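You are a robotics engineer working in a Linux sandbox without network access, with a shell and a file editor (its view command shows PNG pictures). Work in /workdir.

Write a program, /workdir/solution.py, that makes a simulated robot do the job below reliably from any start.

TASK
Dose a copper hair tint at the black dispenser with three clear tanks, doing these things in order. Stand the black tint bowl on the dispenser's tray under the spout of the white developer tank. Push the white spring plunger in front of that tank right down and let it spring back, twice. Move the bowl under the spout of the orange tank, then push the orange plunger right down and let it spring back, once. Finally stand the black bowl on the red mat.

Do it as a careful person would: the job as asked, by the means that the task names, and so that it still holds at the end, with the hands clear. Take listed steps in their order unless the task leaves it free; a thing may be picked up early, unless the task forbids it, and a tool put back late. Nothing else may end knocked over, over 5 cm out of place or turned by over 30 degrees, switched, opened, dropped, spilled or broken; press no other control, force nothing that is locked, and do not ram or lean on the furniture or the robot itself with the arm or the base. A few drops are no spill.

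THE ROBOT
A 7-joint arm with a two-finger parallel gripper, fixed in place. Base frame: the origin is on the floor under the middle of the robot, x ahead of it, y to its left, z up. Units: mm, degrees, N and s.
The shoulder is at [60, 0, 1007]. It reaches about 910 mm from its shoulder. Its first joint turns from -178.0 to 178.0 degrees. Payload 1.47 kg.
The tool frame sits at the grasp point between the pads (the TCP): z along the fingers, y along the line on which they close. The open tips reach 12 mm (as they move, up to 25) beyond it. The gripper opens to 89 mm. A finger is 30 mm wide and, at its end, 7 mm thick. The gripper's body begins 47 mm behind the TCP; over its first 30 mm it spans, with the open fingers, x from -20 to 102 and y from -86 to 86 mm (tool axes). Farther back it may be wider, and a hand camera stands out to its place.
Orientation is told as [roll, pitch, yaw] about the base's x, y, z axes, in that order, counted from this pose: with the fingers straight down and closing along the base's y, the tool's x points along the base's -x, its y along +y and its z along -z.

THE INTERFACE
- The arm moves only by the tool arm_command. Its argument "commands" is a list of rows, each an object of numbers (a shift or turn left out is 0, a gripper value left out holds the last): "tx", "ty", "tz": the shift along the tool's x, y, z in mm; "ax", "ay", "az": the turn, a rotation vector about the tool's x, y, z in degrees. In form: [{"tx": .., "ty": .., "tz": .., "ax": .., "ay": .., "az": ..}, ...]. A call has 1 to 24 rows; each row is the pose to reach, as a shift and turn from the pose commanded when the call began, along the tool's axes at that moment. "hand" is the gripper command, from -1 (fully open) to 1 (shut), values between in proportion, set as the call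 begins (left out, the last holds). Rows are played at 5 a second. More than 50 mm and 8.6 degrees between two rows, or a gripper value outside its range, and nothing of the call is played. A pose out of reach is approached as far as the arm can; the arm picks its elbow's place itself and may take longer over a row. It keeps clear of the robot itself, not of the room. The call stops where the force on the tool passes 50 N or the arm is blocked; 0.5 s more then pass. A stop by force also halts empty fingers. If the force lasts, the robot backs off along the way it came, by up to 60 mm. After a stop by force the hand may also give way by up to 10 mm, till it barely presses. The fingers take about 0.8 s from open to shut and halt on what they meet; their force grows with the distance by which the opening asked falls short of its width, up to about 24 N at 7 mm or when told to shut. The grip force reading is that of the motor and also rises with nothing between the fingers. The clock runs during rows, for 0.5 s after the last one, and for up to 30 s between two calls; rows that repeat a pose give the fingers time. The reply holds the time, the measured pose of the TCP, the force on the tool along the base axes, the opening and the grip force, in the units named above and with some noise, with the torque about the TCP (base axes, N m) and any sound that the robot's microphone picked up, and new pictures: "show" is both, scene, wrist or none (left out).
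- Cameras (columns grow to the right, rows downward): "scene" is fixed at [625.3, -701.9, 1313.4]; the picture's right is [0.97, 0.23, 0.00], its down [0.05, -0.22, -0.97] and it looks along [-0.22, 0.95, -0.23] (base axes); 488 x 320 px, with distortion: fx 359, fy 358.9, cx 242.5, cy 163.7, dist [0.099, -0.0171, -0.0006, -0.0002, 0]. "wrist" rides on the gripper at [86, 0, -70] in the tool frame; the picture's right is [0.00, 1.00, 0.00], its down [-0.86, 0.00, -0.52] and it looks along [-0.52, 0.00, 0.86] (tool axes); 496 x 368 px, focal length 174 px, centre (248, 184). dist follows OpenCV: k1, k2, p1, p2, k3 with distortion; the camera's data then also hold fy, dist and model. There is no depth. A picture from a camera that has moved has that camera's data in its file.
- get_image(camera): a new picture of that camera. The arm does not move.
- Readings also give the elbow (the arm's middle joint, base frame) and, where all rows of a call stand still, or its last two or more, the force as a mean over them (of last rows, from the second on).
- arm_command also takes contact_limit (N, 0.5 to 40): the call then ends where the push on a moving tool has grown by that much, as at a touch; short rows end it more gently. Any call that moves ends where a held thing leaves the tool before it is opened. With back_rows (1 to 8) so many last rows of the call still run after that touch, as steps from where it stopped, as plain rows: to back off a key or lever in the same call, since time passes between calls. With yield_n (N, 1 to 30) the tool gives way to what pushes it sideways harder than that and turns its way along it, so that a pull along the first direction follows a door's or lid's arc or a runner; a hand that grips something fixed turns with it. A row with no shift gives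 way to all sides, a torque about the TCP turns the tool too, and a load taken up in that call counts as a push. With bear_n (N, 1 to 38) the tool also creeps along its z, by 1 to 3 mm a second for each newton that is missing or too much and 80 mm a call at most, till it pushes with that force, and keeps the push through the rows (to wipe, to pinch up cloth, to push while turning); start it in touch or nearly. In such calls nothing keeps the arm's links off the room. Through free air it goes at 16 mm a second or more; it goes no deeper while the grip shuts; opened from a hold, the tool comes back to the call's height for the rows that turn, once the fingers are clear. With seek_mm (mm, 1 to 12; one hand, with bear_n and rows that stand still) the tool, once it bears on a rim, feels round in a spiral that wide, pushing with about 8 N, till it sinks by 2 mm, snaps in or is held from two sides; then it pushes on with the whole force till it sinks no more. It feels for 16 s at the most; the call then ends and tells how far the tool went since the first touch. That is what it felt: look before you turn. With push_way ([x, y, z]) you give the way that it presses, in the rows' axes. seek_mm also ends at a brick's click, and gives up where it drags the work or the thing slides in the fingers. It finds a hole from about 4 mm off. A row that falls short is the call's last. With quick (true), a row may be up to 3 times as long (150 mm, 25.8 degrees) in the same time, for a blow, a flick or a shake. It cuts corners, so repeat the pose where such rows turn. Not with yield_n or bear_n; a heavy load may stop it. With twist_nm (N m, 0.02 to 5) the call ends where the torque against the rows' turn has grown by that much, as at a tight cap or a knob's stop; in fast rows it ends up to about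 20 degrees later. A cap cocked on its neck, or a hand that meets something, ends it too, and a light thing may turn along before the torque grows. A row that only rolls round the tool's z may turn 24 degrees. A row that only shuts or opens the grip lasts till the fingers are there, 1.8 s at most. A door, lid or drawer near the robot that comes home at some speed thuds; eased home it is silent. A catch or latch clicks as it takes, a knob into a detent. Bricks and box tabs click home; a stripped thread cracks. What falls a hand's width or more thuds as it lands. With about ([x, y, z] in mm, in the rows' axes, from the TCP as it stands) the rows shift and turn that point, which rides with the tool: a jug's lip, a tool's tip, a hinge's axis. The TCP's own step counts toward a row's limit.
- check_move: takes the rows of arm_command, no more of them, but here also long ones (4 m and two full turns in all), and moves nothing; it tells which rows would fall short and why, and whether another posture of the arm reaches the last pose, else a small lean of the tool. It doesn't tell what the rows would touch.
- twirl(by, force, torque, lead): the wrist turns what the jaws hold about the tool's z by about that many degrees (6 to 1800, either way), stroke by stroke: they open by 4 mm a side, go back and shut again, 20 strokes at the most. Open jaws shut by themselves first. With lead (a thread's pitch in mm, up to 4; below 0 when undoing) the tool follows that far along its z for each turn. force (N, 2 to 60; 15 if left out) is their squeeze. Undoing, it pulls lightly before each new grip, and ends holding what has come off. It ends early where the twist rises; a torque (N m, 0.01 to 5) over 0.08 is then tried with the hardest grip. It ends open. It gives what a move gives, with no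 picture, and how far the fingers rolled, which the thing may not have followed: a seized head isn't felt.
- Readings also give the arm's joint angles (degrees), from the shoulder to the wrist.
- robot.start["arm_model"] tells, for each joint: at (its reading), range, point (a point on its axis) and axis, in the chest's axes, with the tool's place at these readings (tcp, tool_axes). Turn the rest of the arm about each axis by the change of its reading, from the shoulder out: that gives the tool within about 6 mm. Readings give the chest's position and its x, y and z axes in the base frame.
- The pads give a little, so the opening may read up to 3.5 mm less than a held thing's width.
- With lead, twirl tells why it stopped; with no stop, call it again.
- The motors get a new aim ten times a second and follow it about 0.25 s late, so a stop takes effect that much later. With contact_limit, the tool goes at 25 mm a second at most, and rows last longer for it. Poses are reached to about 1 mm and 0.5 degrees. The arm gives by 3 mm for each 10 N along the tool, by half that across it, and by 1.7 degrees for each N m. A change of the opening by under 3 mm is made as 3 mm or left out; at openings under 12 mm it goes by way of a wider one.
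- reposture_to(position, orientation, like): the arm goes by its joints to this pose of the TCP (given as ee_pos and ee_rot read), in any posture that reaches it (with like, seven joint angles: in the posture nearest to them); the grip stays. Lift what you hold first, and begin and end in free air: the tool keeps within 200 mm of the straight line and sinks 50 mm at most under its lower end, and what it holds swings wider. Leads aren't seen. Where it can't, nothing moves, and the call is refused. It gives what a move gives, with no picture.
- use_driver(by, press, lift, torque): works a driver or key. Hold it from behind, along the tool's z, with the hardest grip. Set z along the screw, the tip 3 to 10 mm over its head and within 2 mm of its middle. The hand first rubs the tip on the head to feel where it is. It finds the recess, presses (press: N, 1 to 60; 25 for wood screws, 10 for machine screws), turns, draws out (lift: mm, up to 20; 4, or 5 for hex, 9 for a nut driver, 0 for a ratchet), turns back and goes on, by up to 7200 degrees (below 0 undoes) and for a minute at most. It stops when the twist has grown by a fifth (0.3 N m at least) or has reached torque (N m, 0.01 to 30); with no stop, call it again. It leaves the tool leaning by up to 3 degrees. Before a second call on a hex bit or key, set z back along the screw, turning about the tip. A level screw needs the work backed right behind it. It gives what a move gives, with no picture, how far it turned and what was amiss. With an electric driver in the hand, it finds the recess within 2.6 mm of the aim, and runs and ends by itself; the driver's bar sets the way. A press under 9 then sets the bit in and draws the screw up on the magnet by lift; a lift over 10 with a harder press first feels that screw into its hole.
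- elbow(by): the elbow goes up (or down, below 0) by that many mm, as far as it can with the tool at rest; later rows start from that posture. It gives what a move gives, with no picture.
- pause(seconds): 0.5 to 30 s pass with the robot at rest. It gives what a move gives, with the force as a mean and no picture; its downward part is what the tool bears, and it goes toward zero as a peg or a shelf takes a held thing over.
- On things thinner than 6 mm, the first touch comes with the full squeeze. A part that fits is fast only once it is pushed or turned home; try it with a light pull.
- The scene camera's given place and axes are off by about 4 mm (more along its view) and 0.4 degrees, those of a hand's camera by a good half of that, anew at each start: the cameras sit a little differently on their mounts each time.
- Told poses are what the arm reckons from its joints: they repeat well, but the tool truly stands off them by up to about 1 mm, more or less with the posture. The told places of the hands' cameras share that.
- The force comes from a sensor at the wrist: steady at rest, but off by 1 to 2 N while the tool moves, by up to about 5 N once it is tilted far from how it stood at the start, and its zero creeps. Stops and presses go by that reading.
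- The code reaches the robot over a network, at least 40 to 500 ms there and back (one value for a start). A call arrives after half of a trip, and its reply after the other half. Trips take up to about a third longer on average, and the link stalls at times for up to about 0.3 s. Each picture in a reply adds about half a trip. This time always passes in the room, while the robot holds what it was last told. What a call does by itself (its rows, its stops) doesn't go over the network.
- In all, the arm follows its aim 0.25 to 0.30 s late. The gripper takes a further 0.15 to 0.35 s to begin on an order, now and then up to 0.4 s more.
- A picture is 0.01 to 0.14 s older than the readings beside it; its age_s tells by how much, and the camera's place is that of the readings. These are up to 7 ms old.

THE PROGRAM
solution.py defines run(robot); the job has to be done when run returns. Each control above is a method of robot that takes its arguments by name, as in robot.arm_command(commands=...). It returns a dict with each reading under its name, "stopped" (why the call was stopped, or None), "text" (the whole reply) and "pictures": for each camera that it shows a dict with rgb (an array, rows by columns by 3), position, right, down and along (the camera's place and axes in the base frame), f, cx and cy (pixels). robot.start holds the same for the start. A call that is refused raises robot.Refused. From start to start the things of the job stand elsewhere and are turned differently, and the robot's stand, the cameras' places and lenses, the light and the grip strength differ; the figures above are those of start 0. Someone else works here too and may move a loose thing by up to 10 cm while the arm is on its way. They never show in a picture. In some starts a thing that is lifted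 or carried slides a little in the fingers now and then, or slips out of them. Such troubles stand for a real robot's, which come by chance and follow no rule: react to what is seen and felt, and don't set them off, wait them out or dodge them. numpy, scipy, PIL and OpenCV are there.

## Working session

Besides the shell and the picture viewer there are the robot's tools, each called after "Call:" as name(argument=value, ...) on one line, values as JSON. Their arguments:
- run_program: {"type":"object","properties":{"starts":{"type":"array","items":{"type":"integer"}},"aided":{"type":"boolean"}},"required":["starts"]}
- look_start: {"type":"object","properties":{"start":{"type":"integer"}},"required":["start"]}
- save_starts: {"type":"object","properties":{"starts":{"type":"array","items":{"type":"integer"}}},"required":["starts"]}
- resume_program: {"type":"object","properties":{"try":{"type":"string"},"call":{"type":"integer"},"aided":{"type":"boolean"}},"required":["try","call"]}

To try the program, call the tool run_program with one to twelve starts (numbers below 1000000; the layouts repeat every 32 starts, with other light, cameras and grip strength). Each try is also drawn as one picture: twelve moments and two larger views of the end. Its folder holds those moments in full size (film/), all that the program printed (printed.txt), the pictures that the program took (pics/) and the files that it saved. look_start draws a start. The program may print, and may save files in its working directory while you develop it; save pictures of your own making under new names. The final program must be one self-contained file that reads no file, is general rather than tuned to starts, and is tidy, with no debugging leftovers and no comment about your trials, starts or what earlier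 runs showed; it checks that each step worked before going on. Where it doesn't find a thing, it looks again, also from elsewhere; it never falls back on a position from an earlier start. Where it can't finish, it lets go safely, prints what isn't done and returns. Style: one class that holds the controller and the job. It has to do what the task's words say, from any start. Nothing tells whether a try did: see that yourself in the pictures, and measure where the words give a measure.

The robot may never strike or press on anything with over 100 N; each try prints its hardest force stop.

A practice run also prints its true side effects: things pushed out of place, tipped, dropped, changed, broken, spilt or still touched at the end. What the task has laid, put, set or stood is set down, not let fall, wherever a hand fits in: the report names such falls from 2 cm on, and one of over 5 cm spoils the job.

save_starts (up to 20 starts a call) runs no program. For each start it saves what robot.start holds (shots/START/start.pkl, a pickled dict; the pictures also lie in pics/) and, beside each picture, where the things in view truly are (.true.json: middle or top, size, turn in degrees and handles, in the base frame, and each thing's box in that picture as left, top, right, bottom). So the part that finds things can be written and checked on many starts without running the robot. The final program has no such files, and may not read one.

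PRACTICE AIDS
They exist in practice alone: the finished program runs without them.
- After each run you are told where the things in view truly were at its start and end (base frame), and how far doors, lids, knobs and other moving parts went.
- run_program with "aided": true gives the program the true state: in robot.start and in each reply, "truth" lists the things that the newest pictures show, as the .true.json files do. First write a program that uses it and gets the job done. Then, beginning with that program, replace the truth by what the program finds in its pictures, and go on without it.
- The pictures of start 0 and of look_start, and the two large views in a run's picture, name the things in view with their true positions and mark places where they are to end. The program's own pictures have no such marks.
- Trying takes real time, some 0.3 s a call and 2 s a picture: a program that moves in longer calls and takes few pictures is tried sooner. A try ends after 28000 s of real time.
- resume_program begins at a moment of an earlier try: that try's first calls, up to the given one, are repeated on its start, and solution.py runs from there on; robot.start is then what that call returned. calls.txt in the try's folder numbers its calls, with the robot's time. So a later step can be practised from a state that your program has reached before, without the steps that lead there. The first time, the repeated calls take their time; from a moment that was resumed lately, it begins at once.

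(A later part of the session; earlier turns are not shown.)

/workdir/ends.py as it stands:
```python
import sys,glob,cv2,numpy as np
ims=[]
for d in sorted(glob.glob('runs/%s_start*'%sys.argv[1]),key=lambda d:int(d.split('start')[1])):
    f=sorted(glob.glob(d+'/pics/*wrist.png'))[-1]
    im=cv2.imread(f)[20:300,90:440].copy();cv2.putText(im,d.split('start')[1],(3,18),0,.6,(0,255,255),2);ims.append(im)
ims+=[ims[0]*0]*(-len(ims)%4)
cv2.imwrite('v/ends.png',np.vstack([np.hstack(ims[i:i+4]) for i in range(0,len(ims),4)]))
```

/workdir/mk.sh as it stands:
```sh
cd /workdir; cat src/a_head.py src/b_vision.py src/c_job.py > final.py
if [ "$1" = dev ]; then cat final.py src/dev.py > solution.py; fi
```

```bash
cd /workdir; sh mk.sh; cat final.py
```

```text
"""Dose a copper hair tint at the three-tank dispenser and stand the bowl on the red mat."""

from itertools import product

import cv2
import numpy as np
from scipy.ndimage import uniform_filter1d
from scipy.optimize import least_squares
from scipy.spatial.transform import Rotation

UP = np.array([0.0, 0.0, 1.0])


class TintDosing:
    """The controller and the job.

    Poses are 4 x 4 matrices in the dispenser's frame, which is found in the pictures: its origin lies on the
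    floor under the white plunger, x runs along the tanks and y into the dispenser. A bearing is an angle round
    the bowl, anticlockwise from the side that faces away from the dispenser.
    """

    COUNTER, MAT, TRAY = 880.0, 887.0, 892.0
    PITCH, CAP_TOP, STROKE = 145.0, 1120.0, 22.0
    RIM_R, FOOT_R, RIM_H, WALL_SLOPE = 59.0, 43.0, 50.0, 15.0
    OPENING = 34.0

    # Boxes that the arm keeps off: the dispenser's column, head, spouts and tanks, then the counter,
    # the wall, the shelf, the mixer and the things beyond it.
    ROOM = np.array([
        [[-73, 88, 880], [363, 150, 1032]], [[-73, -41, 1032], [363, 150, 1077]],
        [[-7, -7, 1006], [297, 7, 1032]], [[-48, 48, 1077], [338, 146, 1265]],
        [[-90, -365, 0], [1600, 200, 887]], [[-2000, 180, 0], [2000, 400, 2500]],
        [[-50, 20, 1370], [1600, 200, 2000]], [[400, -165, 880], [600, 150, 940]],
        [[440, -105, 880], [560, 150, 1190]], [[600, -330, 880], [1600, 200, 960]]], float)
    PLUNGERS = np.array([[-18, -18, 1077], [308, 18, 1120]], float)

    # Balls (x, y, z, radius) that cover the fingers, the knuckles, the body and the camera in the tool's frame.
    HAND = np.array([
        [0, 12, 8, 19], [0, -12, 8, 19], [0, 24, -22, 20], [0, -24, -22, 20], [0, 57, -47, 13], [0, -57, -47, 13],
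        [0, 28, -70, 25], [0, -28, -70, 25], [0, 22, -105, 31], [0, -22, -105, 31], [0, 10, -140, 39],
        [0, -10, -140, 39], [0, 0, -175, 50], [0, 0, -215, 48], [0, 0, -250, 55], [-42, 0, -101, 26],
        [86, 0, -78, 24]], float)
    MAST = np.array([-85.0, 162.0, 0.0, 1.0])

    # Holds on the rim (bearing, side, swing) with which the hand stays clear of the dispenser's head.
    HOLDS = [(side * bearing, side, swing) for side in (1, -1) for bearing, swing in
             ((34, 48), (24, 55), (33, 55), (42, 55), (16, 62), (27, 62), (38, 62), (50, 62))]

    def __init__(self, robot):
        self.robot, self.reply = robot, robot.start
        self.aim = self.measured()
        self.station, self.trim, self.doubt = np.eye(4), np.eye(4), 50.0
        self.bowl, self.tab, self.mat, self.holds = None, None, None, self.HOLDS
        self.mount = np.linalg.inv(self.aim) @ self.camera(self.view())
        self.mount[:3, :3] = Rotation.from_matrix(self.mount[:3, :3]).as_matrix()
        model, chest = robot.start["arm_model"], np.array(robot.start["chest position"])
        self.zero, self.limits = np.array(model["at"]), np.array(model["range"])
        self.axes = np.array(model["axis"]) / np.linalg.norm(model["axis"], axis=1)[:, None]
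        self.pivots = np.array(model["point"]) + chest
        self.tool = self.pose(model["tcp"] + chest, Rotation.from_matrix(np.transpose(model["tool_axes"])).as_matrix())

    # ---- geometry

    @staticmethod
    def pose(place, turn=np.eye(3)):
        pose = np.eye(4)
        pose[:3, :3], pose[:3, 3] = turn, place
        return pose

    @classmethod
    def yawed(cls, place, degrees):
        return cls.pose(place, Rotation.from_euler("z", degrees, degrees=True).as_matrix())

    @classmethod
    def shifted(cls, pose, shift):
        return cls.pose(pose[:3, 3] + shift, pose[:3, :3])

    @staticmethod
    def wrap(degrees):
        return (degrees + 180.0) % 360.0 - 180.0

    @staticmethod
    def apart(a, b):
        """Level distance between two places."""
        return np.hypot(a[0] - b[0], a[1] - b[1])

    @staticmethod
    def gap(a, b):
        """Distance and angle between two poses."""
        return (np.linalg.norm(a[:3, 3] - b[:3, 3]),
                np.degrees(Rotation.from_matrix(a[:3, :3].T @ b[:3, :3]).magnitude()))

    @staticmethod
    def between(a, b, parts):
        """Poses, or stacks of them, from a (left out) to b in equal parts."""
        turn = Rotation.from_matrix(np.swapaxes(a[..., :3, :3], -1, -2) @ b[..., :3, :3]).as_rotvec()
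        for share in np.arange(1, parts + 1) / parts:
            pose = a + share * (b - a)
            pose[..., :3, :3] = a[..., :3, :3] @ Rotation.from_rotvec(share * turn).as_matrix()
            yield pose

    # ---- the arm's model

    def forward(self, joints):
        """Tool poses, joint places and joint axes for a stack of postures."""
        chain = np.tile(np.linalg.inv(self.station), (len(joints), 1, 1))
        link = np.tile(np.eye(4), (len(joints), 1, 1))
        pivots, axes = [], []
        for axis, pivot, angle in zip(self.axes, self.pivots, np.radians(joints - self.zero).T):
            axes.append(chain[:, :3, :3] @ axis)
            pivots.append(chain[:, :3, :3] @ pivot + chain[:, :3, 3])
            link[:, :3, :3] = Rotation.from_rotvec(angle[:, None] * axis).as_matrix()
            link[:, :3, 3] = pivot - link[:, :3, :3] @ pivot
            chain = chain @ link
        return chain @ self.tool, np.stack(pivots, 1), np.stack(axes, 1)

    @staticmethod
    def slopes(tools, pivots, axes):
        """How the tool shifts (in units of 300 mm) and turns with each joint."""
        return np.concatenate([np.cross(axes, tools[:, None, :3, 3] - pivots) / 300, axes], 2)

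    def follow(self, joints, goals, rounds, freedom=np.ones(7)):
        """Postures that come nearer to the goals with the least change of the joints, as the arm's own do."""
        for _ in range(rounds):
            tools, pivots, axes = self.forward(joints)
            slopes = self.slopes(tools, pivots, axes) * freedom[:, None]
            turn = Rotation.from_matrix(goals[:, :3, :3] @ tools[:, :3, :3].transpose(0, 2, 1)).as_rotvec()
            miss = np.concatenate([(goals - tools)[:, :3, 3] / 300, turn], 1)
            normal = slopes.transpose(0, 2, 1) @ slopes + 1e-4 * np.eye(6)
            step = np.degrees(slopes @ np.linalg.solve(normal, miss[..., None]))[..., 0]
            joints = joints + step / np.maximum(1, np.abs(step).max(1, keepdims=True) / 25)
        return joints

    def clearance(self, balls, radii, boxes):
        """The least distance from each set of balls to the boxes."""
        outside = np.maximum(np.maximum(boxes[:, 0] - balls[..., None, :], balls[..., None, :] - boxes[:, 1]), 0)
        return (np.linalg.norm(outside, axis=-1).min(-1) - radii).min(-1) - self.doubt

    def hand(self, tools):
        return self.HAND[:, :3] @ np.swapaxes(tools[..., :3, :3], -1, -2) + tools[..., None, :3, 3]

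    def passes(self, tools):
        """Whether the hand keeps off the room in all these poses."""
        return self.clearance(self.hand(np.array(tools)), self.HAND[:, 3], self.ROOM).min() > 5

    def room(self, tools, pivots, boxes):
        """Distances of the hand and of the forearm from the boxes, and of both from the robot itself."""
        shoulder, elbow, wrist = pivots[:, 0], pivots[:, 3], pivots[:, 4]
        hand = self.hand(tools)
        forearm = wrist[:, None] + np.linspace(0, 1, 5)[:, None] * (elbow - wrist)[:, None]
        near, radii = np.concatenate([hand, wrist[:, None]], 1), np.append(self.HAND[:, 3], 65)
        body = [(shoulder - 200 * UP, 75), (shoulder - 100 * UP, 75), (shoulder, 110), ((shoulder + elbow) / 2, 90)]
        own = [(np.linalg.norm(near - at[:, None], axis=2) - radii - size).min(1) for at, size in body]
        mast = np.linalg.solve(self.station, self.MAST)[:2]
        own.append(np.linalg.norm(np.concatenate([hand, forearm], 1)[..., :2] - mast, axis=2).min(1) - 90)
        return np.array([self.clearance(hand, self.HAND[:, 3], boxes),
                         self.clearance(forearm, np.array([65, 70, 80, 95, 110]), boxes), np.min(own, 0)])

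    def comfort(self, joints, goals):
        """How well postures reach their goals and keep off joint ends and obstacles: 1 at best, unusable below 0."""
        tools, pivots, axes = self.forward(joints)
        slopes = self.slopes(tools, pivots, axes)
        agility = np.sqrt(np.abs(np.linalg.eigvalsh(slopes.transpose(0, 2, 1) @ slopes)[:, 0]))
        ends = np.minimum(joints - self.limits[:, 0], self.limits[:, 1] - joints).min(1)
        hand, forearm, own = self.room(tools, pivots, self.ROOM)
        miss = np.abs(goals - tools)[:, :3].dot([30, 30, 30, 1]).max(1)
        return np.min([(ends - 8) / 30, (joints[:, 3] - 35) / 30, (agility - 0.06) / 0.12, (hand - 5) / 11,
                       (forearm - 10) / 50, own / 60, (pivots[:, 3, 2] - pivots[:, 0, 2] - 80) / 120,
                       2 - miss / 2, np.ones(len(joints))], 0)

    def postures(self, goals):
        """Elbow-up postures for the goals, and the number of each one's goal."""
        now = np.array([self.reply["joint angles"]])
        tools, pivots, _ = self.forward(now)
        onward = now.repeat(len(goals), 0)
        for step in self.between(tools.repeat(len(goals), 0), goals, 12):
            onward = self.follow(onward, step, 2)
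        wrists = (goals[:, :3, 3] - 250 * goals[:, :3, 2] - pivots[0, 0]) @ self.station[:3, :3].T
        heading = np.degrees(np.arctan2(wrists[:, 1], wrists[:, 0]))
        wrist_ways = ((-60, 60), (60, 60), (0, 10), (-110, 10), (110, 10), (-50, -30), (50, -30))
        seeds = np.array([[-0.8 * swing, 0, swing, 120, twist, bend, 0]
                          for swing, (twist, bend) in product(range(-60, 61, 20), wrist_ways)], float)
        owner = np.repeat(np.arange(len(goals)), len(seeds))
        joints = (seeds + heading[:, None, None] * np.eye(7)[0]).reshape(-1, 7)
        joints = self.follow(joints, goals[owner], 22, freedom=np.array([1, 1, 0.3, 1, 1, 1, 1]))
        joints[:, ::2] = self.wrap(joints[:, ::2])
        return np.concatenate([joints, onward]), np.concatenate([owner, np.arange(len(goals))])

    def rate(self, routes):
        """Postures from which routes can be followed, each with its route's number and the least comfort on it."""
        routes = np.array(routes)
        free = np.flatnonzero([self.passes(route) for route in routes])
        if not len(free):
            return np.zeros((0, 7)), free, np.zeros(0)
        starts, owner = self.postures(routes[free, 0])
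        joints, owner = starts, free[owner]
        worst = self.comfort(joints, routes[owner, 0])
        for leg in range(1, routes.shape[1]):
            starts, joints, owner, worst = (values[worst > 0] for values in (starts, joints, owner, worst))
            if not len(owner):
                break
            a, b = routes[owner, leg - 1], routes[owner, leg]
            for goals in self.between(a, b, int(np.abs(a - b)[:, :3].dot([80, 80, 80, 1]).max() // 35) + 1):
                joints = self.follow(joints, goals, 2)
                worst = np.minimum(worst, self.comfort(joints, goals))
        return starts[worst > 0], owner[worst > 0], worst[worst > 0]

    def transit(self, start, end):
        """Postures that lead from one posture to another through free air, directly or by a third; or None."""
        boxes = [*self.ROOM, self.PLUNGERS]
        if self.bowl is not None:
            boxes.append(self.bowl + [[-90, -90, 0], [90, 90, self.RIM_H + 10]])
        detours = np.random.default_rng(0).normal(size=(80, 7)) * [25, 25, 25, 25, 40, 40, 20]
        detours = [np.zeros(7), *sorted(detours, key=np.linalg.norm)]
        shares = np.linspace(0, 1, 20)[:, None]
        for detour in detours:
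            via = np.clip((start + end) / 2 + detour, self.limits[:, 0] + 10, self.limits[:, 1] - 10)
            joints = np.concatenate([start + shares * (via - start), via + shares * (end - via)])
            room = self.room(*self.forward(joints)[:2], np.array(boxes))
            if (room.min(1) > np.min([room[:, 0], room[:, -1], [35, 25, 10]], 0) - 3).all():
                return [start, via, end] if detour.any() else [start, end]
        return None

    # ---- motion

    def measured(self):
        """The tool's pose in the base frame."""
        turn = Rotation.from_euler("xyz", self.reply["ee_rot"], degrees=True).as_matrix()
        return self.pose(self.reply["ee_pos"], turn * [-1, 1, -1])

    def here(self):
        return np.linalg.solve(self.station, self.measured())

    def play(self, poses, step, settle, **options):
        """Lead the tool through poses in straight lines, step mm a row; tells whether nothing stopped it."""
        rows = [self.aim]
        for pose in poses:
            far, wide = self.gap(rows[-1], self.station @ pose)
            rows += self.between(rows[-1], self.station @ pose, int(max(far / step, wide / min(6, step / 3))) + 1)
        rows = rows[1:] + rows[-1:] * settle
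        for first in range(0, len(rows), 24):
            batch = rows[first:first + 24]
            steps = np.linalg.inv(self.aim) @ batch
            steps = np.hstack([steps[:, :3, 3], Rotation.from_matrix(steps[:, :3, :3]).as_rotvec(degrees=True)])
            commands = [dict(zip(("tx", "ty", "tz", "ax", "ay", "az"), row)) for row in steps.tolist()]
            self.reply = self.robot.arm_command(commands=commands, **options)
            if self.reply["stopped"] or "out of reach" in self.reply["text"]:
                self.aim = self.measured()
                return False
            self.aim = batch[-1]
        return True

    def move(self, poses, step=30.0, settle=1, **options):
        """Go through poses in free air; tells whether the tool got to the last."""
        for _ in range(2):
            if not self.play(poses, step, settle, **options):
                return False
            far, wide = self.gap(self.measured(), self.aim)
            if far < 2.5 and wide < 1.2:
                return True
            self.aim, poses = self.measured(), poses[-1:]
        return far < 6 and wide < 3

    def fingers(self, opening):
        if abs(self.reply["opening"] - opening) > 3:
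            self.play([], 1, 6, hand=1 - opening / 44.5)

    def travel(self, way):
        """Go through postures by the joints, or else let the tool follow the same path."""
        for start, end in zip(way, way[1:]):
            stages = np.linspace(start, end, int(np.abs(end - start).max() // 70) + 2)
            for last, joints in zip(stages, stages[1:]):
                path = self.forward(np.linspace(last, joints, 5)[1:])[0]
                goal = self.station @ path[-1]
                turn = Rotation.from_matrix(goal[:3, :3] * [-1, 1, -1]).as_euler("xyz", degrees=True)
                try:
                    self.reply = self.robot.reposture_to(position=goal[:3, 3].tolist(), orientation=turn.tolist(),
                                                         like=joints.tolist())
                    self.aim = self.measured()
                except self.robot.Refused:
< truncated lines 281-544 >
... 3] - foot - rim) * (out - 0.3 * UP)).sum(1) < 0
            weight = np.clip(step / 0.1, 0, 1) * np.where(outline, 2.0, 0.7)
            foot = least_squares(misses, foot, loss="soft_l1", args=(at, normal, weight)).x
        return self.standing(foot)

    def see_tab(self, view):
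        """The bearing of the bowl's handle, a dark tab; unless it stands out elsewhere, near the last bearing."""
        bearings, maps = np.arange(-180, 180, 2), self.colours(view)
        out = self.outward(bearings)[:, None]
        strips = [self.bowl + (self.RIM_H - 4) * UP + np.arange(68, 87, 3)[:, None] * out + aside * np.cross(UP, out)
                  for aside in (-15, -5, 5, 15)]
        tone = [self.sample(maps["tone"], self.project(view, strip)).mean(1) for strip in strips]
        dark = self.sample(maps["dark"], self.project(view, (strips[1] + strips[2]) / 2)).mean(1)
        contrast = np.minimum(np.abs(tone[0] - tone[1]), np.abs(tone[3] - tone[2]))
        match = dark * contrast / (contrast + np.abs(tone[1] - tone[2]) + 0.15)
        match = np.where(np.mean(self.visible(view, np.array(strips)), (0, 2)) > 0.8, match, 0.2)
        if self.tab is not None:
            match += 0.3 * np.exp(-(self.wrap(bearings - self.tab) / 20) ** 2)
        return bearings[uniform_filter1d(match, 3, mode="wrap").argmax()]

    def see_bowl(self, view):
        """Take the bowl's place and its handle's bearing from a picture; tells whether it shows clearly."""
        places, matches = [], []
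        for level, near, far in ((self.COUNTER + 3, -400, -80), (self.TRAY, -130, 40)):
            points = self.sheet(np.arange(-200, 480, 2), np.arange(near - 64, far + 64, 2), level + self.RIM_H)
            matches.append(self.search_rim(view, points)[32:-32, 32:-32].ravel())
            places.append(points[32:-32, 32:-32].reshape(-1, 3) - self.RIM_H * UP)
        places, matches = np.concatenate(places), np.concatenate(matches)
        expected = np.zeros(len(places), bool) if self.bowl is None else self.apart(places.T, self.bowl) < 12
        matches = matches + 0.1 * expected
        best = matches.argmax()
        rival = matches[self.apart(places.T, places[best]) > 30].max()
        if matches[best] < max(0.5, rival + 0.06):
            return False
        self.bowl = self.fit_rim(view, self.standing(places[best]))
        self.tab = self.see_tab(view)
        return True

    def bowl_stays(self, if_unseen):
        """Whether a new picture shows the bowl where it was."""
        place = self.bowl
        return self.apart(self.bowl, place) < 12 if self.see_bowl(self.look()) else if_unseen

    def rim_in_sight(self, tool):
        """The share of the bowl's rim that the wrist camera would see with the shut hand at a pose."""
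        right, down, along, position = (self.station @ tool @ self.mount)[:3].T
        view = dict(self.robot.start["pictures"]["wrist"], right=right, down=down, along=along, position=position,
                    tool=self.station @ tool, opening=0.0)
        rim = self.bowl + self.RIM_H * UP + self.RIM_R * self.outward(np.arange(0, 360, 10))
        return self.visible(view, rim).mean()

    def find_bowl(self):
        """See the bowl from where the hand is, or else from elsewhere."""
        if self.see_bowl(self.look()):
            return
        places = [] if self.bowl is None else [self.bowl]
        for place, side in product(places + [[40, -260, 0], [70, -40, 0], [220, -200, 0]], (1, -1)):
            view = self.look_at([place[0] + 50 * side, place[1], self.TRAY + self.RIM_H], 150, 210, side)
            if view is not None and self.see_bowl(view):
                return
        raise RuntimeError("the bowl wasn't found")

    # ---- carrying the bowl

    def grip(self, foot, bearing, side, swing):
        """The tool's pose that pinches the wall of a bowl at foot, swung to one side in the wall's plane."""
        slope, swing = np.radians([self.WALL_SLOPE, swing])
        out, along = np.array([0.0, -1.0, 0.0]), np.array([side, 0.0, 0.0])
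        wall = out * np.sin(slope) + UP * np.cos(slope)
        z = along * np.sin(swing) - wall * np.cos(swing)
        x = along * np.cos(swing) + wall * np.sin(swing)
        place = (self.RIM_R - 2) * out + (self.RIM_H + 1) * UP - 3 * along
        return self.yawed(foot, bearing) @ self.pose(place, np.stack([x, np.cross(z, x), z], 1))

    def approach(self, grip, foot):
        """The way to a grip: a lookout, a pose before the dispenser's head, one just off the rim, the grip."""
        backed = self.shifted(grip, -52 * grip[:3, 2])
        clear = self.shifted(backed, [0, np.clip(-110 - foot[1], -55, 0), 8])
        return [self.shifted(clear, [*(-70 * grip[:2, 2]), 62]), clear, backed, grip]

    def route(self, foot, goal, pick, put, side, swing):
        """All poses of a carry: four up to the grip, four just above the tray's level, four from the release on."""
        level = max(foot[2], goal[2]) + 8
        lane = -30 if foot[2] == goal[2] == self.TRAY else -135
        stops = [(foot[0], foot[1], pick), (foot[0], min(foot[1], lane), pick),
                 (goal[0], min(goal[1], lane), put), (goal[0], goal[1], put)]
        return (self.approach(self.grip(foot, pick, side, swing), foot)
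                + [self.grip([x, y, level], bearing, side, swing) for x, y, bearing in stops]
                + self.approach(self.grip(goal, put, side, swing), goal)[::-1])

    def spot(self, tank):
        """Where the bowl stands under a tank's spout."""
        return np.array([tank * self.PITCH, -4.0, self.TRAY])

    def handle_fits(self, goal, pick, put, side, margin):
        """Whether the bowl's handle keeps off the fingers and, on the tray, off the dispenser's column."""
        from_fingers = side * self.wrap(self.tab - pick)
        return not (-48 - margin < from_fingers < 38 + margin
                    or goal[2] == self.TRAY and abs(self.wrap(self.tab - pick + put)) > 165 - margin)

    def carries(self, goal):
        """A choice of ways (pick, put, side, swing) to take the bowl to goal."""
        ways = []
        for bearing, side, swing in self.holds if goal[2] == self.TRAY else self.HOLDS:
            for pick in bearing + np.arange(-160, 161, 10):
                if self.passes(self.approach(self.grip(self.bowl, pick, side, swing), self.bowl)):
                    puts = [bearing] if goal[2] == self.TRAY else pick + np.arange(-90, 91, 30)
                    ways += [(pick, put, side, swing) for put in puts if self.handle_fits(goal, pick, put, side, 12)]
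        return [ways[number] for number in np.random.default_rng(0).permutation(len(ways))[:200]]

    def holding(self):
        return 1 < self.reply["opening"] < 20

    def set_out(self, goal, attempt):
        """Go to the lookout of a carry to goal, or else to a free stop on the counter: its end and its way."""
        for end in (goal, self.standing([30.0, -220.0])):
            ways = self.carries(end)
            variety = np.random.default_rng(attempt).random(len(ways)) * 0.05 * attempt
            costs = variety + [abs(pick - put) / 600 for pick, put, _, _ in ways]
            number = self.go([self.route(self.bowl, end, *way) for way in ways], costs)
            if number is not None:
                return end, ways[number]
        raise RuntimeError("the arm has no way to carry the bowl")

    def reach_bowl(self, goal, attempt):
        """Bring the open fingers round the bowl's wall, looking again on the way: the carry's route, or None."""
        goal, way = self.set_out(goal, attempt)
        just_seen = attempt > 0
        self.fingers(self.OPENING)
        if not (self.bowl_stays(just_seen) and self.handle_fits(goal, *way[:3], 0)):
            return None
        route = self.route(self.bowl, goal, *way)
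        if self.move(route[1:3], step=20) and self.bowl_stays(just_seen):
            route = self.route(self.bowl, goal, *way)
            if self.move(route[2:4], step=8, contact_limit=5):
                return route
            self.move(route[2:3], step=10)
        self.move(route[1::-1], step=20)
        return None

    def carry(self, route):
        """Grip the bowl and carry it low and level. After a slide, a slip or a bump it is left where it has got to."""
        self.fingers(0)
        if self.holding():
            width, in_hand = self.reply["opening"], np.linalg.solve(self.here(), self.yawed(self.bowl, self.tab))
            for poses, options in ((route[4:5], {"step": 6}), (route[5:7], {"step": 14}),
                                   (route[7:8], {"step": 10, "contact_limit": 5})):
                if not self.move(poses, **options) or abs(self.reply["opening"] - width) > 2:
                    break
            bowl = self.here() @ in_hand
            self.bowl, self.tab = self.standing(bowl[:3, 3]), np.degrees(np.arctan2(bowl[1, 0], bowl[0, 0]))
        self.let_go()

    def let_go(self):
        """Lower what the fingers hold till it stands, open them and draw them out of the bowl."""
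        if self.holding():
            self.play([self.shifted(self.here(), -34 * UP)], 2, 0, contact_limit=3)
        self.fingers(self.OPENING)
        away = self.approach(self.here(), self.bowl)
        if not (self.move(away[2:3], step=12, settle=0) and self.move(away[1::-1], step=20)):
            self.move([self.shifted(self.here(), [0, -40, 5])], step=10)

    def stand_bowl(self, goal, tolerance):
        """Carry the bowl until it is seen standing at goal."""
        for attempt in range(12):
            if self.apart(self.bowl, goal) >= tolerance:
                route = self.reach_bowl(goal, attempt)
                if route is not None:
                    self.carry(route)
            self.find_bowl()
            if self.apart(self.bowl, goal) < tolerance:
                return
        raise RuntimeError("the bowl couldn't be brought to its place")

    # ---- pushing a plunger

    def touch(self, tank, lean, bearing, roll):
        """The tool's pose with the lowest part of the shut fingertips on the middle of a plunger's cap."""
        turn = Rotation.from_euler("ZXZ", [bearing, 180 + lean, roll], degrees=True).as_matrix()
        corners = np.array(list(product((-15, 15), (-7, 7), (25,)))) @ turn.T
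        lowest = corners[corners[:, 2] < corners[:, 2].min() + 0.5].mean(0)
        return self.pose([tank * self.PITCH, 0, self.CAP_TOP] - lowest, turn)

    def stroke(self, touch):
        """Push a plunger to its stop and let it spring back; tells whether it dosed."""
        if not self.move([self.shifted(touch, 10 * UP)], step=15, settle=3):
            return False
        idle, sunk, clicked = self.reply["wrist_force"][2], 0.0, False
        for depth in self.STROKE + np.arange(8, 40, 5):
            free = self.play([self.shifted(touch, -depth * UP)], 6, 2)
            push, last, sunk = self.reply["wrist_force"][2] - idle, sunk, (touch - self.here())[2, 3]
            clicked = clicked or "click" in self.reply["text"]
            stalled = sunk - last < 1.5 and push > 12
            if stalled or not free or push > 35 or sunk > self.STROKE + 12:
                break
        self.move([self.shifted(touch, 14 * UP)], step=9, settle=4)
        bottomed = stalled and sunk > self.STROKE - 5
        if clicked and not bottomed:
            raise RuntimeError("a plunger dosed, but wasn't felt to reach its stop")
        return bottomed

    def press(self, tank, strokes):
        """Make strokes with a tank's plunger as long as the bowl stays under its spout; tells how many were made."""
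        options = list(product((15, 30, 45), range(-70, 71, 35), range(0, 360, 45)))
        touches = [self.touch(tank, *option) for option in options]
        routes = [[self.shifted(touch, shift) for shift in ([0, -80, 30], [0, 0, 30], [0, 0, -self.STROKE])]
                  for touch in touches]
        self.fingers(0)
        costs = [lean / 120 - min(self.rim_in_sight(route[0]), 0.7) for (lean, _, _), route in zip(options, routes)]
        number = self.go(routes, costs)
        if number is None:
            raise RuntimeError("the arm has no way to the plunger")
        before, above, _ = routes[number]
        for made in range(strokes):
            if not self.bowl_stays(if_unseen=True):
                return made
            try:
                if not (self.move([above]) and self.stroke(touches[number])):
                    return made
            finally:
                self.move([above, before])
        return strokes

    # ---- the job

    def get_bearings(self):
        """Find the dispenser, the mat and the bowl, and the holds with which the arm gets from spout to spout."""
        self.spot_dispenser()
        views = self.measure_dispenser()
        any(self.see_mat(view) for view in views)
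        if not any([self.see_bowl(view) for view in views]):
            self.find_bowl()
        _, owner, worst = self.rate([self.route(self.spot(0), self.spot(1), hold[0], *hold) for hold in self.HOLDS])
        if len(owner):
            self.holds = [self.HOLDS[number] for number in np.unique(owner[worst >= min(0.5, 0.7 * worst.max())])]

    def dose(self, tank, strokes):
        """Stand the bowl under a tank's spout and work its plunger."""
        for _ in range(4):
            self.stand_bowl(self.spot(tank), 10)
            strokes -= self.press(tank, strokes)
            if not strokes:
                return
            self.measure_dispenser()
        raise RuntimeError("the plunger couldn't be pushed down")

    def serve(self):
        """Stand the bowl on the mat and check it from above, with the hand clear."""
        for _ in range(4):
            for side in (1, -1, 1):
                view = self.survey(side)
                if view is not None and self.see_mat(view):
                    break
            else:
                raise RuntimeError("the mat wasn't found")
            self.see_bowl(view)
            if self.on_mat(self.bowl) > self.FOOT_R + 8:
                return
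            x, y = self.mat.mean(0)
            self.stand_bowl(np.array([x, max(y, -300), self.MAT]), 20)
        raise RuntimeError("the bowl doesn't stand on the mat")

    def run(self):
        steps = [("finding the dispenser and the bowl", self.get_bearings),
                 ("two strokes of developer into the bowl", lambda: self.dose(0, 2)),
                 ("one stroke of copper tint into the bowl", lambda: self.dose(1, 1)),
                 ("standing the bowl on the mat", self.serve)]
        for number, (_, step) in enumerate(steps):
            try:
                step()
            except (RuntimeError, self.robot.Refused) as trouble:
                if self.holding():
                    self.let_go()
                print(f"Stopped: {trouble}. Not done: {'; '.join(name for name, _ in steps[number:])}.")
                return
        print("The tint is dosed and the bowl stands on the mat.")


def run(robot):
    TintDosing(robot).run()
```

```bash
cd /workdir; sed -n 278,548p final.py
```

```text
                                                         like=joints.tolist())
                    self.aim = self.measured()
                except self.robot.Refused:
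                    self.move(path)
                if self.gap(self.measured(), goal)[0] > 20:
                    return False
        return True

    def go(self, routes, costs):
        """Bring the tool to the start of the route that suits the arm best: that route's number, or None."""
        for _ in range(2):
            now = np.array(self.reply["joint angles"])
            starts, owner, worst = self.rate(routes)
            merit = worst - np.array(costs)[owner] - np.abs(starts - now).sum(1) / 1500
            ways = ((owner[best], self.transit(now, starts[best])) for best in np.argsort(-merit)[:40])
            number, way = next((found for found in ways if found[1]), (None, None))
            if way is None or self.travel(way):
                return number
        return None

    # ---- pictures

    def view(self):
        """The newest wrist picture, with the state of the hand that shows in it."""
        return dict(self.reply["pictures"]["wrist"], tool=self.measured(), opening=self.reply["opening"])

    def look(self, show="wrist"):
        """A new wrist picture, taken at rest."""
        self.play([], 1, 1, show=show)
        return self.view()

    def look_at(self, target, back, height, side):
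        """A wrist picture of a place from in front and above, with the hand to one side; None if out of reach."""
        options, routes = list(product((-90, 0, 90), (back, 0.65 * back), (40, 65, 90, 115))), []
        for aside, away, roll in options:
            along = np.array([-aside, away, -height]) / np.linalg.norm([aside, away, height])
            right = np.cross(along, UP) / np.linalg.norm(along[:2])
            turn = Rotation.from_rotvec(side * roll * along, degrees=True).as_matrix()
            camera = self.pose(np.add(target, [aside, -away, height]),
                               turn @ np.stack([right, np.cross(along, right), along], 1))
            routes.append([camera @ np.linalg.inv(self.mount)])
        self.fingers(0)
        costs = [(abs(aside) + back - away) / 600 + abs(roll - 90) / 150 for aside, away, roll in options]
        return None if self.go(routes, costs) is None else self.look()

    def survey(self, side):
        """A wrist picture of the dispenser and the counter in front of it."""
        return self.look_at([90, -130, 950], 150, 310, side)

    def camera(self, picture):
        """Pose of a picture's camera in the dispenser's frame."""
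        turn = np.stack([picture["right"], picture["down"], picture["along"]], 1)
        return np.linalg.inv(self.station) @ self.pose(picture["position"], turn) @ self.trim

    def project(self, picture, points):
        """Pixels of points; those behind the camera land outside the picture."""
        camera = self.camera(picture)
        local = (points - camera[:3, 3]) @ camera[:3, :3]
        flat = local[..., :2] / np.maximum(local[..., 2:], 1.0)
        spread = np.minimum((flat ** 2).sum(-1, keepdims=True), 2.0)
        k1, k2 = picture.get("dist", (0.0, 0.0))[:2]
        pixels = flat * (1 + k1 * spread + k2 * spread ** 2) * picture["f"] + [picture["cx"], picture["cy"]] - 0.5
        return np.where(local[..., 2:] > 1.0, np.clip(pixels, -9999, 9999), -9999)

    @staticmethod
    def sample(image, pixels):
        pixels = pixels.astype(np.float32)
        return cv2.remap(image, pixels[..., 0], pixels[..., 1], cv2.INTER_LINEAR)

    @staticmethod
    def sheet(xs, ys, height):
        """A level grid of points, indexed by y and x."""
        return np.stack(np.meshgrid(xs, ys, [height]), -1)[:, :, 0]

    @staticmethod
    def outward(bearings):
        return np.stack([np.sin(np.radians(bearings)), -np.cos(np.radians(bearings)), 0 * bearings], -1)

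    @staticmethod
    def colours(picture):
        """Maps of each pixel's tone, and of how dark, orange and red it is (0 to 1)."""
        rgb = cv2.GaussianBlur(picture["rgb"].astype(np.float32), (0, 0), 0.7) + 4
        red, green, blue = np.moveaxis(rgb, 2, 0)
        bright = rgb.max(2) / np.percentile(rgb.max(2), 80)
        lit = np.clip(bright * 6 - 2.4, 0, 1)
        redder = (red - green) / red
        return {"tone": np.sqrt(bright), "dark": (1 - lit) * np.clip(2.5 - (red - green) / 20, 0, 1),
                "orange": lit * np.clip(redder * 6 - 1.6, 0, 1) * np.clip((green - blue) / green * 5 - 0.5, 0, 1),
                "red": np.clip(redder * 8 - 1.2, 0, 1) * np.clip((blue - green) / red * 25 + 1.5, 0, 1) * (red > 60)}

    @staticmethod
    def blocked(eye, points, boxes):
        """Whether a box lies between the eye and each point."""
        rays = points[..., None, :] - eye + 1e-6
        low, high = (boxes[:, 0] - eye) / rays, (boxes[:, 1] - eye) / rays
        enter, leave = np.minimum(low, high).max(-1), np.maximum(low, high).min(-1)
        return ((enter < leave) & (enter < 0.97) & (leave > 0)).any(-1)

    def visible(self, view, points):
        """Whether points lie in the picture with neither the hand nor the dispenser before them."""
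        eye, tool = self.camera(view)[:3, 3], np.linalg.inv(self.station) @ view["tool"]
        half = view["opening"] / 2
        hand = np.array([[[-16, half - 2, -22], [16, half + 13, 27]], [[-15, half - 4, -45], [15, half + 21, -16]],
                         [[-15, half - 4, -60], [15, half + 29, -31]], [[-20, -5, -200], [20, 66, -45]],
                         [[-18, -5, -200], [18, 100, -50]]])
        local = (points - tool[:3, 3]) @ tool[:3, :3]
        local[..., 1] = np.abs(local[..., 1])
        pixels = self.project(view, points)
        return (((pixels > 3) & (pixels < np.array(view["rgb"].shape[1::-1]) - 4)).all(-1)
                & ~self.blocked((eye - tool[:3, 3]) @ tool[:3, :3], local, hand)
                & ~self.blocked(eye, points, self.ROOM[:2]))

    def edges(self, view, points, along, lighter, reach):
        """The strongest edge within reach pixels across each model point: its pixel, normal and step.

        The edge runs along the given direction; lighter points to its lighter side, or is None for either.
        """
        at = self.project(view, points)
        way = self.project(view, points + along) - at
        way /= np.linalg.norm(way, axis=1, keepdims=True) + 1e-9
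        normal = way[:, ::-1] * [1, -1]
        if lighter is not None:
            normal *= np.sign(((self.project(view, points + lighter) - at) * normal).sum(1, keepdims=True))
        steps, tone = np.arange(-reach - 1, reach + 1.1, 0.5), self.colours(view)["tone"]
        profile = np.mean([self.sample(tone, (at + side * way)[:, None] + steps[:, None] * normal[:, None])
                           for side in (-1.5, 0, 1.5)], 0)
        rise, steps = profile[:, 4:] - profile[:, :-4], steps[2:-2]
        rise = np.abs(rise) if lighter is None else rise
        weight = np.maximum(rise - 0.7 * rise.max(1, keepdims=True), 0)
        weight *= np.abs(steps - steps[rise.argmax(1), None]) <= 1.5
        offset = weight @ steps / (weight.sum(1) + 1e-9)
        return at + offset[:, None] * normal, normal, rise.max(1) * self.visible(view, points)

    # ---- the dispenser

    def search_dispenser(self, picture, cell, reach, yaws):
        """Match (1 at best) and pose of the dispenser's colours, on a grid round the present frame."""
        marks = [("dark", self.TRAY, 2, [(x, y) for x in (-55, 72, 217, 345) for y in (-72, -20)]),
                 ("dark", self.COUNTER, -1.5, [(x, -102) for x in (-50, 72, 217, 340)] + [(385, -60)]),
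                 ("dark", 1077, 1.5, [(x, y) for x in (-55, 72, 217, 345) for y in (-25, 10)]),
                 ("dark", 1055, 0.7, [(72, -41), (217, -41)]),
                 ("dark", 1055, -0.7, [(tank * self.PITCH + x, -41) for tank in range(3) for x in (-45, 45)]),
                 ("dark", 1150, -0.7, [(-20, 97), (20, 97)]),
                 ("orange", 1150, 1.5, [(125, 97), (165, 97), (145, 77), (145, 117)]),
                 ("orange", 1113, 0.5, [(145, 0)])]
        cells, margin = int(reach / cell), int(400 / cell) + 1
        grid, maps = cell * np.arange(-cells - margin, cells + margin + 1), self.colours(picture)
        layers = [self.sample(2 * maps[colour] - 1, self.project(picture, self.sheet(grid, grid, height)))
                  * (weight / len(spots)) for colour, height, weight, spots in marks]
        found = []
        for yaw in yaws:
            turn = self.yawed([0, 0, 0], yaw)[:2, :2]
            match = sum(layer[j:j + 2 * cells + 1, i:i + 2 * cells + 1] for layer, mark in zip(layers, marks)
                        for i, j in np.rint(np.array(mark[3]) @ turn.T / cell).astype(int) + margin)
            j, i = np.unravel_index(match.argmax(), match.shape)
            found.append((match[j, i], grid[i + margin], grid[j + margin], yaw))
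        match, x, y, yaw = max(found)
        return match / sum(abs(mark[2]) for mark in marks), self.station @ self.yawed([x, y, 0], yaw)

    def fit_dispenser(self, views):
        """Fit the frame and the wrist camera's mount to the labels' and the tray's edges; tells if they fit."""
        lines = [[(x, -83.6, 882), (1, 0, 0), (0, -1, 0)] for x in np.linspace(-55, 345, 14)]
        for side in (1, -1):
            lines += [[(145.5 + side * 219, y, 890), (0, 1, 0), (side, 0, 0)] for y in (-70, -55, -40, -25)]
            for tank in self.PITCH * np.arange(3):
                lines += [[(tank + x, -41, 1055.4 + side * 9.4), (1, 0, 0), (0, 0, -side)] for x in range(-48, 49, 24)]
                lines += [[(tank + side * 55.5, -41, 1055.4 + z), (0, 0, 1), (-side, 0, 0)] for z in (-5, 0, 5)]
        points, along, lighter = np.array(lines, float).transpose(1, 0, 2)
        rough, values = self.station, np.zeros(9)

        def misses(values, found):
            self.station = rough @ self.yawed([values[0], values[1], 0], values[2])
            self.trim = self.pose(values[3:6], Rotation.from_rotvec(values[6:], degrees=True).as_matrix())
            across = [2 * ((self.project(view, points) - at) * normal).sum(1)[step > 0.06]
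                      for view, (at, normal, step) in zip(views, found)]
            return np.concatenate(across + [values[3:6] / 2.5, values[6:] / 0.25])

        for reach in (9, 7, 4, 3, 2):
            found = [self.edges(view, points, along, lighter, reach) for view in views]
            values = least_squares(misses, values, loss="soft_l1", args=(found,)).x
            left = misses(values, found)[:-6]
        return (np.abs(left) < 2).sum() > 0.65 * max(60, sum(self.visible(view, points).sum() for view in views))

    def spot_dispenser(self):
        """Find the dispenser roughly, turning the arm aside for new pictures if need be."""
        for turn in (0, 0, 35, -70, -35):
            if turn:
                joints = np.array(self.reply["joint angles"])
                self.travel([joints, joints + turn * np.eye(7)[0]])
            self.look("both")
            match, station = max((self.search_dispenser(picture, 12, 1200, range(0, 360, 3))
                                  for picture in self.reply["pictures"].values()), key=lambda found: found[0])
            if match > 0.68:
                self.station = station
                return
        raise RuntimeError("the dispenser wasn't found")

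    def measure_dispenser(self):
        """Fit the dispenser's frame to wrist pictures from two sides, and give those pictures."""
        views = []
        for side in (1, -1, 1, -1):
            view = self.survey(side)
            if view is None:
                continue
            match, station = self.search_dispenser(view, 3, 90, range(-9, 10))
            if match > 0.6:
                self.station, self.doubt = station, 15.0
                views.append(view)
            if views and side < 0 and self.fit_dispenser(views[-2:]):
                self.doubt = 0.0
                return views[-2:]
        raise RuntimeError("the dispenser couldn't be measured")

    # ---- the mat and the bowl

    def see_mat(self, view):
        """Take the mat's outline from a picture; tells whether it shows."""
        xs, ys = np.arange(-200.0, 520.0, 3.0), np.arange(-520.0, -20.0, 3.0)
        points = self.sheet(xs, ys, self.MAT)
        red = (self.sample(self.colours(view)["red"], self.project(view, points)) > 0.5) & self.visible(view, points)
        _, labels, stats, _ = cv2.connectedComponentsWithStats(
            cv2.morphologyEx(red.astype(np.uint8), cv2.MORPH_OPEN, np.ones((3, 3))))
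        red = points[(labels > 0) & (stats[labels, cv2.CC_STAT_AREA] > 400), :2].astype(np.float32)
        if len(red) < 1500 or min(cv2.minAreaRect(red)[1]) < 3 * self.FOOT_R:
            return False
        self.mat = cv2.boxPoints(cv2.minAreaRect(red))
        return True

    def on_mat(self, place):
        """How far a place lies within the mat's outline."""
        return -np.inf if self.mat is None else cv2.pointPolygonTest(self.mat, (float(place[0]), float(place[1])), True)

    def standing(self, place):
        """The place at the level of what bears a bowl there."""
        on_tray = -73 < place[0] < 363 and place[1] > -84
        return np.array([*place[:2], self.TRAY if on_tray else self.MAT if self.on_mat(place) > 0 else self.COUNTER])

    def search_rim(self, view, points):
        """How well the rim of a dark bowl fits round each point of a grid 2 mm wide: long arcs count most."""
        pixels, maps = self.project(view, points), self.colours(view)
        seen = cv2.erode(self.visible(view, points).astype(np.float32), np.ones((3, 3)))
        tone = self.sample(maps["tone"], pixels)
        dx, dy = cv2.Sobel(tone, -1, 1, 0) * seen, cv2.Sobel(tone, -1, 0, 1) * seen
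        xx, yy, xy = (cv2.GaussianBlur(image, (0, 0), 0.5) for image in (dx * dx, dy * dy, dx * dy))
        marks = []
        for x, y, _ in self.outward(np.arange(0, 360, 5)).tolist():
            fit = np.maximum((xx - yy) * (x * x - y * y) + 4 * xy * x * y, 0) / (xx + yy + 0.05 ** 2)
            shift = np.array([[1, 0, -self.RIM_R / 2 * x], [0, 1, -self.RIM_R / 2 * y]])
            marks.append(cv2.warpAffine(fit ** 3 + 0.2 * (1 - seen), shift, seen.shape[::-1]))
        arcs = uniform_filter1d(marks, 6, axis=0, mode="wrap")
        rim = np.cbrt((arcs * np.roll(arcs, 6, 0) * np.roll(arcs, -6, 0)).mean(0))
        wall = np.abs(np.hypot(*np.mgrid[-56:57:2, -56:57:2]) - 52) < 4
        dark, shown = (cv2.filter2D(image, -1, wall / wall.sum())
                       for image in (seen * self.sample(maps["dark"], pixels), seen))
        return rim * np.clip(dark / (shown + 0.02) / 0.55, 0, 1) * (shown > 0.45)

    def fit_rim(self, view, foot):
        """Refine the bowl's place by its rim's edges; those on the bowl's outline count most."""
        out = self.outward(np.arange(0, 360, 5))
        rim, level = self.RIM_R * out + self.RIM_H * UP, foot[2]

        def misses(foot, at, normal, weight):
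            return np.append(weight * ((self.project(view, foot + rim) - at) * normal).sum(1), foot[2] - level)

        for reach in (3, 2):
            at, normal, step = self.edges(view, foot + rim, np.cross(UP, out), None, reach)
            outline = ((self.camera(view)[:3, 3] - foot - rim) * (out - 0.3 * UP)).sum(1) < 0
            weight = np.clip(step / 0.1, 0, 1) * np.where(outline, 2.0, 0.7)
            foot = least_squares(misses, foot, loss="soft_l1", args=(at, normal, weight)).x
        return self.standing(foot)
```

```bash
cd /workdir; python ends.py 010; ls runs; ls runs/*010* | head -30; cat lg.py; cat src/dev.py
```

```text
003_start0
004_start0
005_start1
005_start12
005_start24
005_start25
005_start27
005_start3
005_start5
005_start9
006_start64
006_start66
007_start65
007_start67
007_start68
007_start69
007_start70
007_start71
007_start72
007_start73
007_start74
007_start75
007_start76
007_start77
008_start78
008_start79
008_start80
008_start81
008_start82
008_start83
008_start84
008_start85
008_start86
008_start87
008_start88
008_start89
009_start90
009_start91
009_start92
009_start93
009_start94
009_start95
010_start1018
010_start1019
010_start1020
010_start1021
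010_start1022
010_start1023
010_start1030
010_start1034
010_start1036
010_start1040
010_start1041
010_start1048
runs/010_start1018:
calls.txt
film
film.png
log.txt
pics
printed.txt
rec001.pkl
rec002.pkl
rec003.pkl
rec004.pkl
rec005.pkl
rec006.pkl
rec007.pkl
rec008.pkl
rec009.pkl
rec010.pkl
rec011.pkl
rec012.pkl
rec013.pkl
rec014.pkl
rec015.pkl
rec016.pkl
rec017.pkl
rec018.pkl
rec019.pkl
rec020.pkl
rec021.pkl
solution.py
station.pkl
import sys,glob,re,os
for d in sorted(glob.glob('runs/%s_start*'%sys.argv[1]),key=lambda d:int(d.split('start')[1])):
    L=open(d+'/log.txt').read().splitlines();out=[]
    sc=[];
    for i,l in enumerate(L):
        if l.startswith('== carry'): out.append('C')
        elif l.startswith('== press'): out.append('P')
        elif l.startswith('stroke'): out.append('s' if 'True' in l else 'STROKEFAIL')
        elif l.startswith('reach False'): out.append('REACHFAIL')
        elif l.startswith('fit False'): out.append('FITFAIL')
        elif l.startswith('mat False'): out.append('nomat')
        elif l.startswith('go') and 'None' in l: out.append('NOGO')
        elif l.startswith('bowl'):
            m=re.match(r"bowl (rec\d+) (\w+) \['([\d.]+)@.*?', '([\d.]+)@.*?'\] (None|\[.*?\]) (\S+) was (None|\[.*?\]) (\S+)",l)
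            if m[2]=='False': out.append('nobowl(%s %s %s)'%(m[1],m[3],m[4]))
            else:
                sc.append(max(float(m[3]),float(m[4])))
                if m[7]!='None':
                    a,b=[[float(x) for x in m[k][1:-1].split()] for k in (5,7)]
                    e=((a[0]-b[0])**2+(a[1]-b[1])**2)**.5;te=abs((float(m[6])-float(m[8])+180)%360-180)
                    if e>5 or te>15: out.append('moved(%s %.0fmm %.0fdeg)'%(m[1],e,te))
        elif 'REFUSED' in l: out.append('REFUSED'+l.split()[0])
        elif l.startswith('   #'):
            ex=re.search(r' o[\d.]+ (.*)',l)[1]
            if ex and ex!='heard: click' and not("'contact_limit': 3" in l and 'changed by as much' in ex and 'heard' not in ex): out.append('<%s %s>'%(l.split()[0],ex[:70]))
            if "'contact_limit': 3" in l and not ex: out.append('<%s no touch>'%l.split()[0])
    print(d.split('start')[1],' '.join(out),'| min %.2f'%min(sc or [0]),open(d+'/printed.txt').read().splitlines()[-1])


import pickle, time, traceback
np.set_printoptions(suppress=True)
LOG = open("log.txt", "w")
def log(*a):
    print(*a, file=LOG, flush=True)

class Proxy:
    def __init__(s, robot):
        s.r = robot; s.start = robot.start; s.Refused = robot.Refused; s.n = 0; s.job = None
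    def __getattr__(s, name):
        f = getattr(s.r, name)
        def call(**k):
            s.n += 1
            try:
                r = f(**k)
            except s.Refused as e:
                log("   #%d %s REFUSED %s" % (s.n, name, str(e)[:200])); raise
            p = np.linalg.solve(s.job.station, [*r["ee_pos"], 1])[:3] if s.job else r["ee_pos"]
            known = ("clock", "ee_pos", "ee_rot", "wrist_", "opening", "finger_force", "joint angles", "elbow", "chest", "mean force", "joints allow")
            extra = " | ".join(l for l in r["text"].splitlines() if not l.startswith(known) and "picture" not in l)
            log("   #%d t%.0f %s n%d %s -> %s F%s o%.1f %s" % (s.n, r["clock"], name[:3], len(k.get("commands", [])),
                {a: b for a, b in k.items() if a in ("hand", "contact_limit", "show")} or "", np.round(p, 1), np.round(r["wrist_force"], 1), r["opening"], extra[:230]))
            return r
        return call

class Dev(TintDosing):
    k = 0
    def keep(s, tag, view, **k):
        s.k += 1
        pickle.dump(dict(tag=tag, v=view, station=s.station, trim=s.trim, truth=s.reply.get("truth"), n=s.robot.n, **k), open("rec%03d.pkl" % s.k, "wb"))
    def search_dispenser(s, *a):
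        r = super().search_dispenser(*a); log("disp match %.2f" % r[0], np.round(r[1][:2, 3]), "%.1f" % np.degrees(np.arctan2(r[1][1, 0], r[1][0, 0]))); return r
    def fit_dispenser(s, views):
        r = super().fit_dispenser(views); log("fit", r, np.round(s.station[:2, 3], 1), "%.2f" % np.degrees(np.arctan2(s.station[1, 0], s.station[0, 0])), np.round(s.trim[:3, 3], 1))
        for v in views: s.keep("fit", v)
        return r
    def see_mat(s, view):
        r = super().see_mat(view); log("mat", r, None if s.mat is None else (np.round(s.mat.mean(0)), np.round(cv2.minAreaRect(s.mat)[1]))); s.keep("mat", view, ok=r, mat=s.mat); return r
    def search_rim(s, view, points):
        r = super().search_rim(view, points); m = r[32:-32, 32:-32]; s.sc.append("%.2f@%s" % (m.max(), points[32:-32, 32:-32].reshape(-1, 3)[m.argmax()][:2])); return r
    def see_bowl(s, view):
        s.sc = []; before = (s.bowl, s.tab); r = super().see_bowl(view)
        log("bowl rec%d" % (s.k + 1), r, s.sc, None if s.bowl is None else np.round(s.bowl, 1), s.tab, "was", None if before[0] is None else np.round(before[0], 1), before[1])
        s.keep("bowl", view, ok=r, bowl=s.bowl, tab=s.tab, before=before, mat=s.mat); return r
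    def go(s, routes, costs):
        t = time.process_time(); n = super().go(routes, costs); s.last = n; log("go", len(routes), n, "%.1fs" % (time.process_time() - t), np.round(s.reply["joint angles"])); return n
    def reach_bowl(s, goal, attempt):
        log("== carry to", goal); s.last = None; s.first = True
        r = super().reach_bowl(goal, attempt); log("reach", r is not None); return r
    def press(s, tank, n):
        log("== press", tank, n); r = super().press(tank, n); log("pressed", r); return r
    def stroke(s, t):
        r = super().stroke(t); log("stroke", r); return r

def run(robot):
    p = Proxy(robot); j = Dev(p); p.job = j
    try:
        j.run()
    except Exception:
        traceback.print_exc(); log(traceback.format_exc())
    log("holds", j.holds)
    pickle.dump(dict(station=j.station), open("station.pkl", "wb"))
    print("clock", j.reply["clock"], "calls", p.n, "cpu %.0f" % time.process_time())
```

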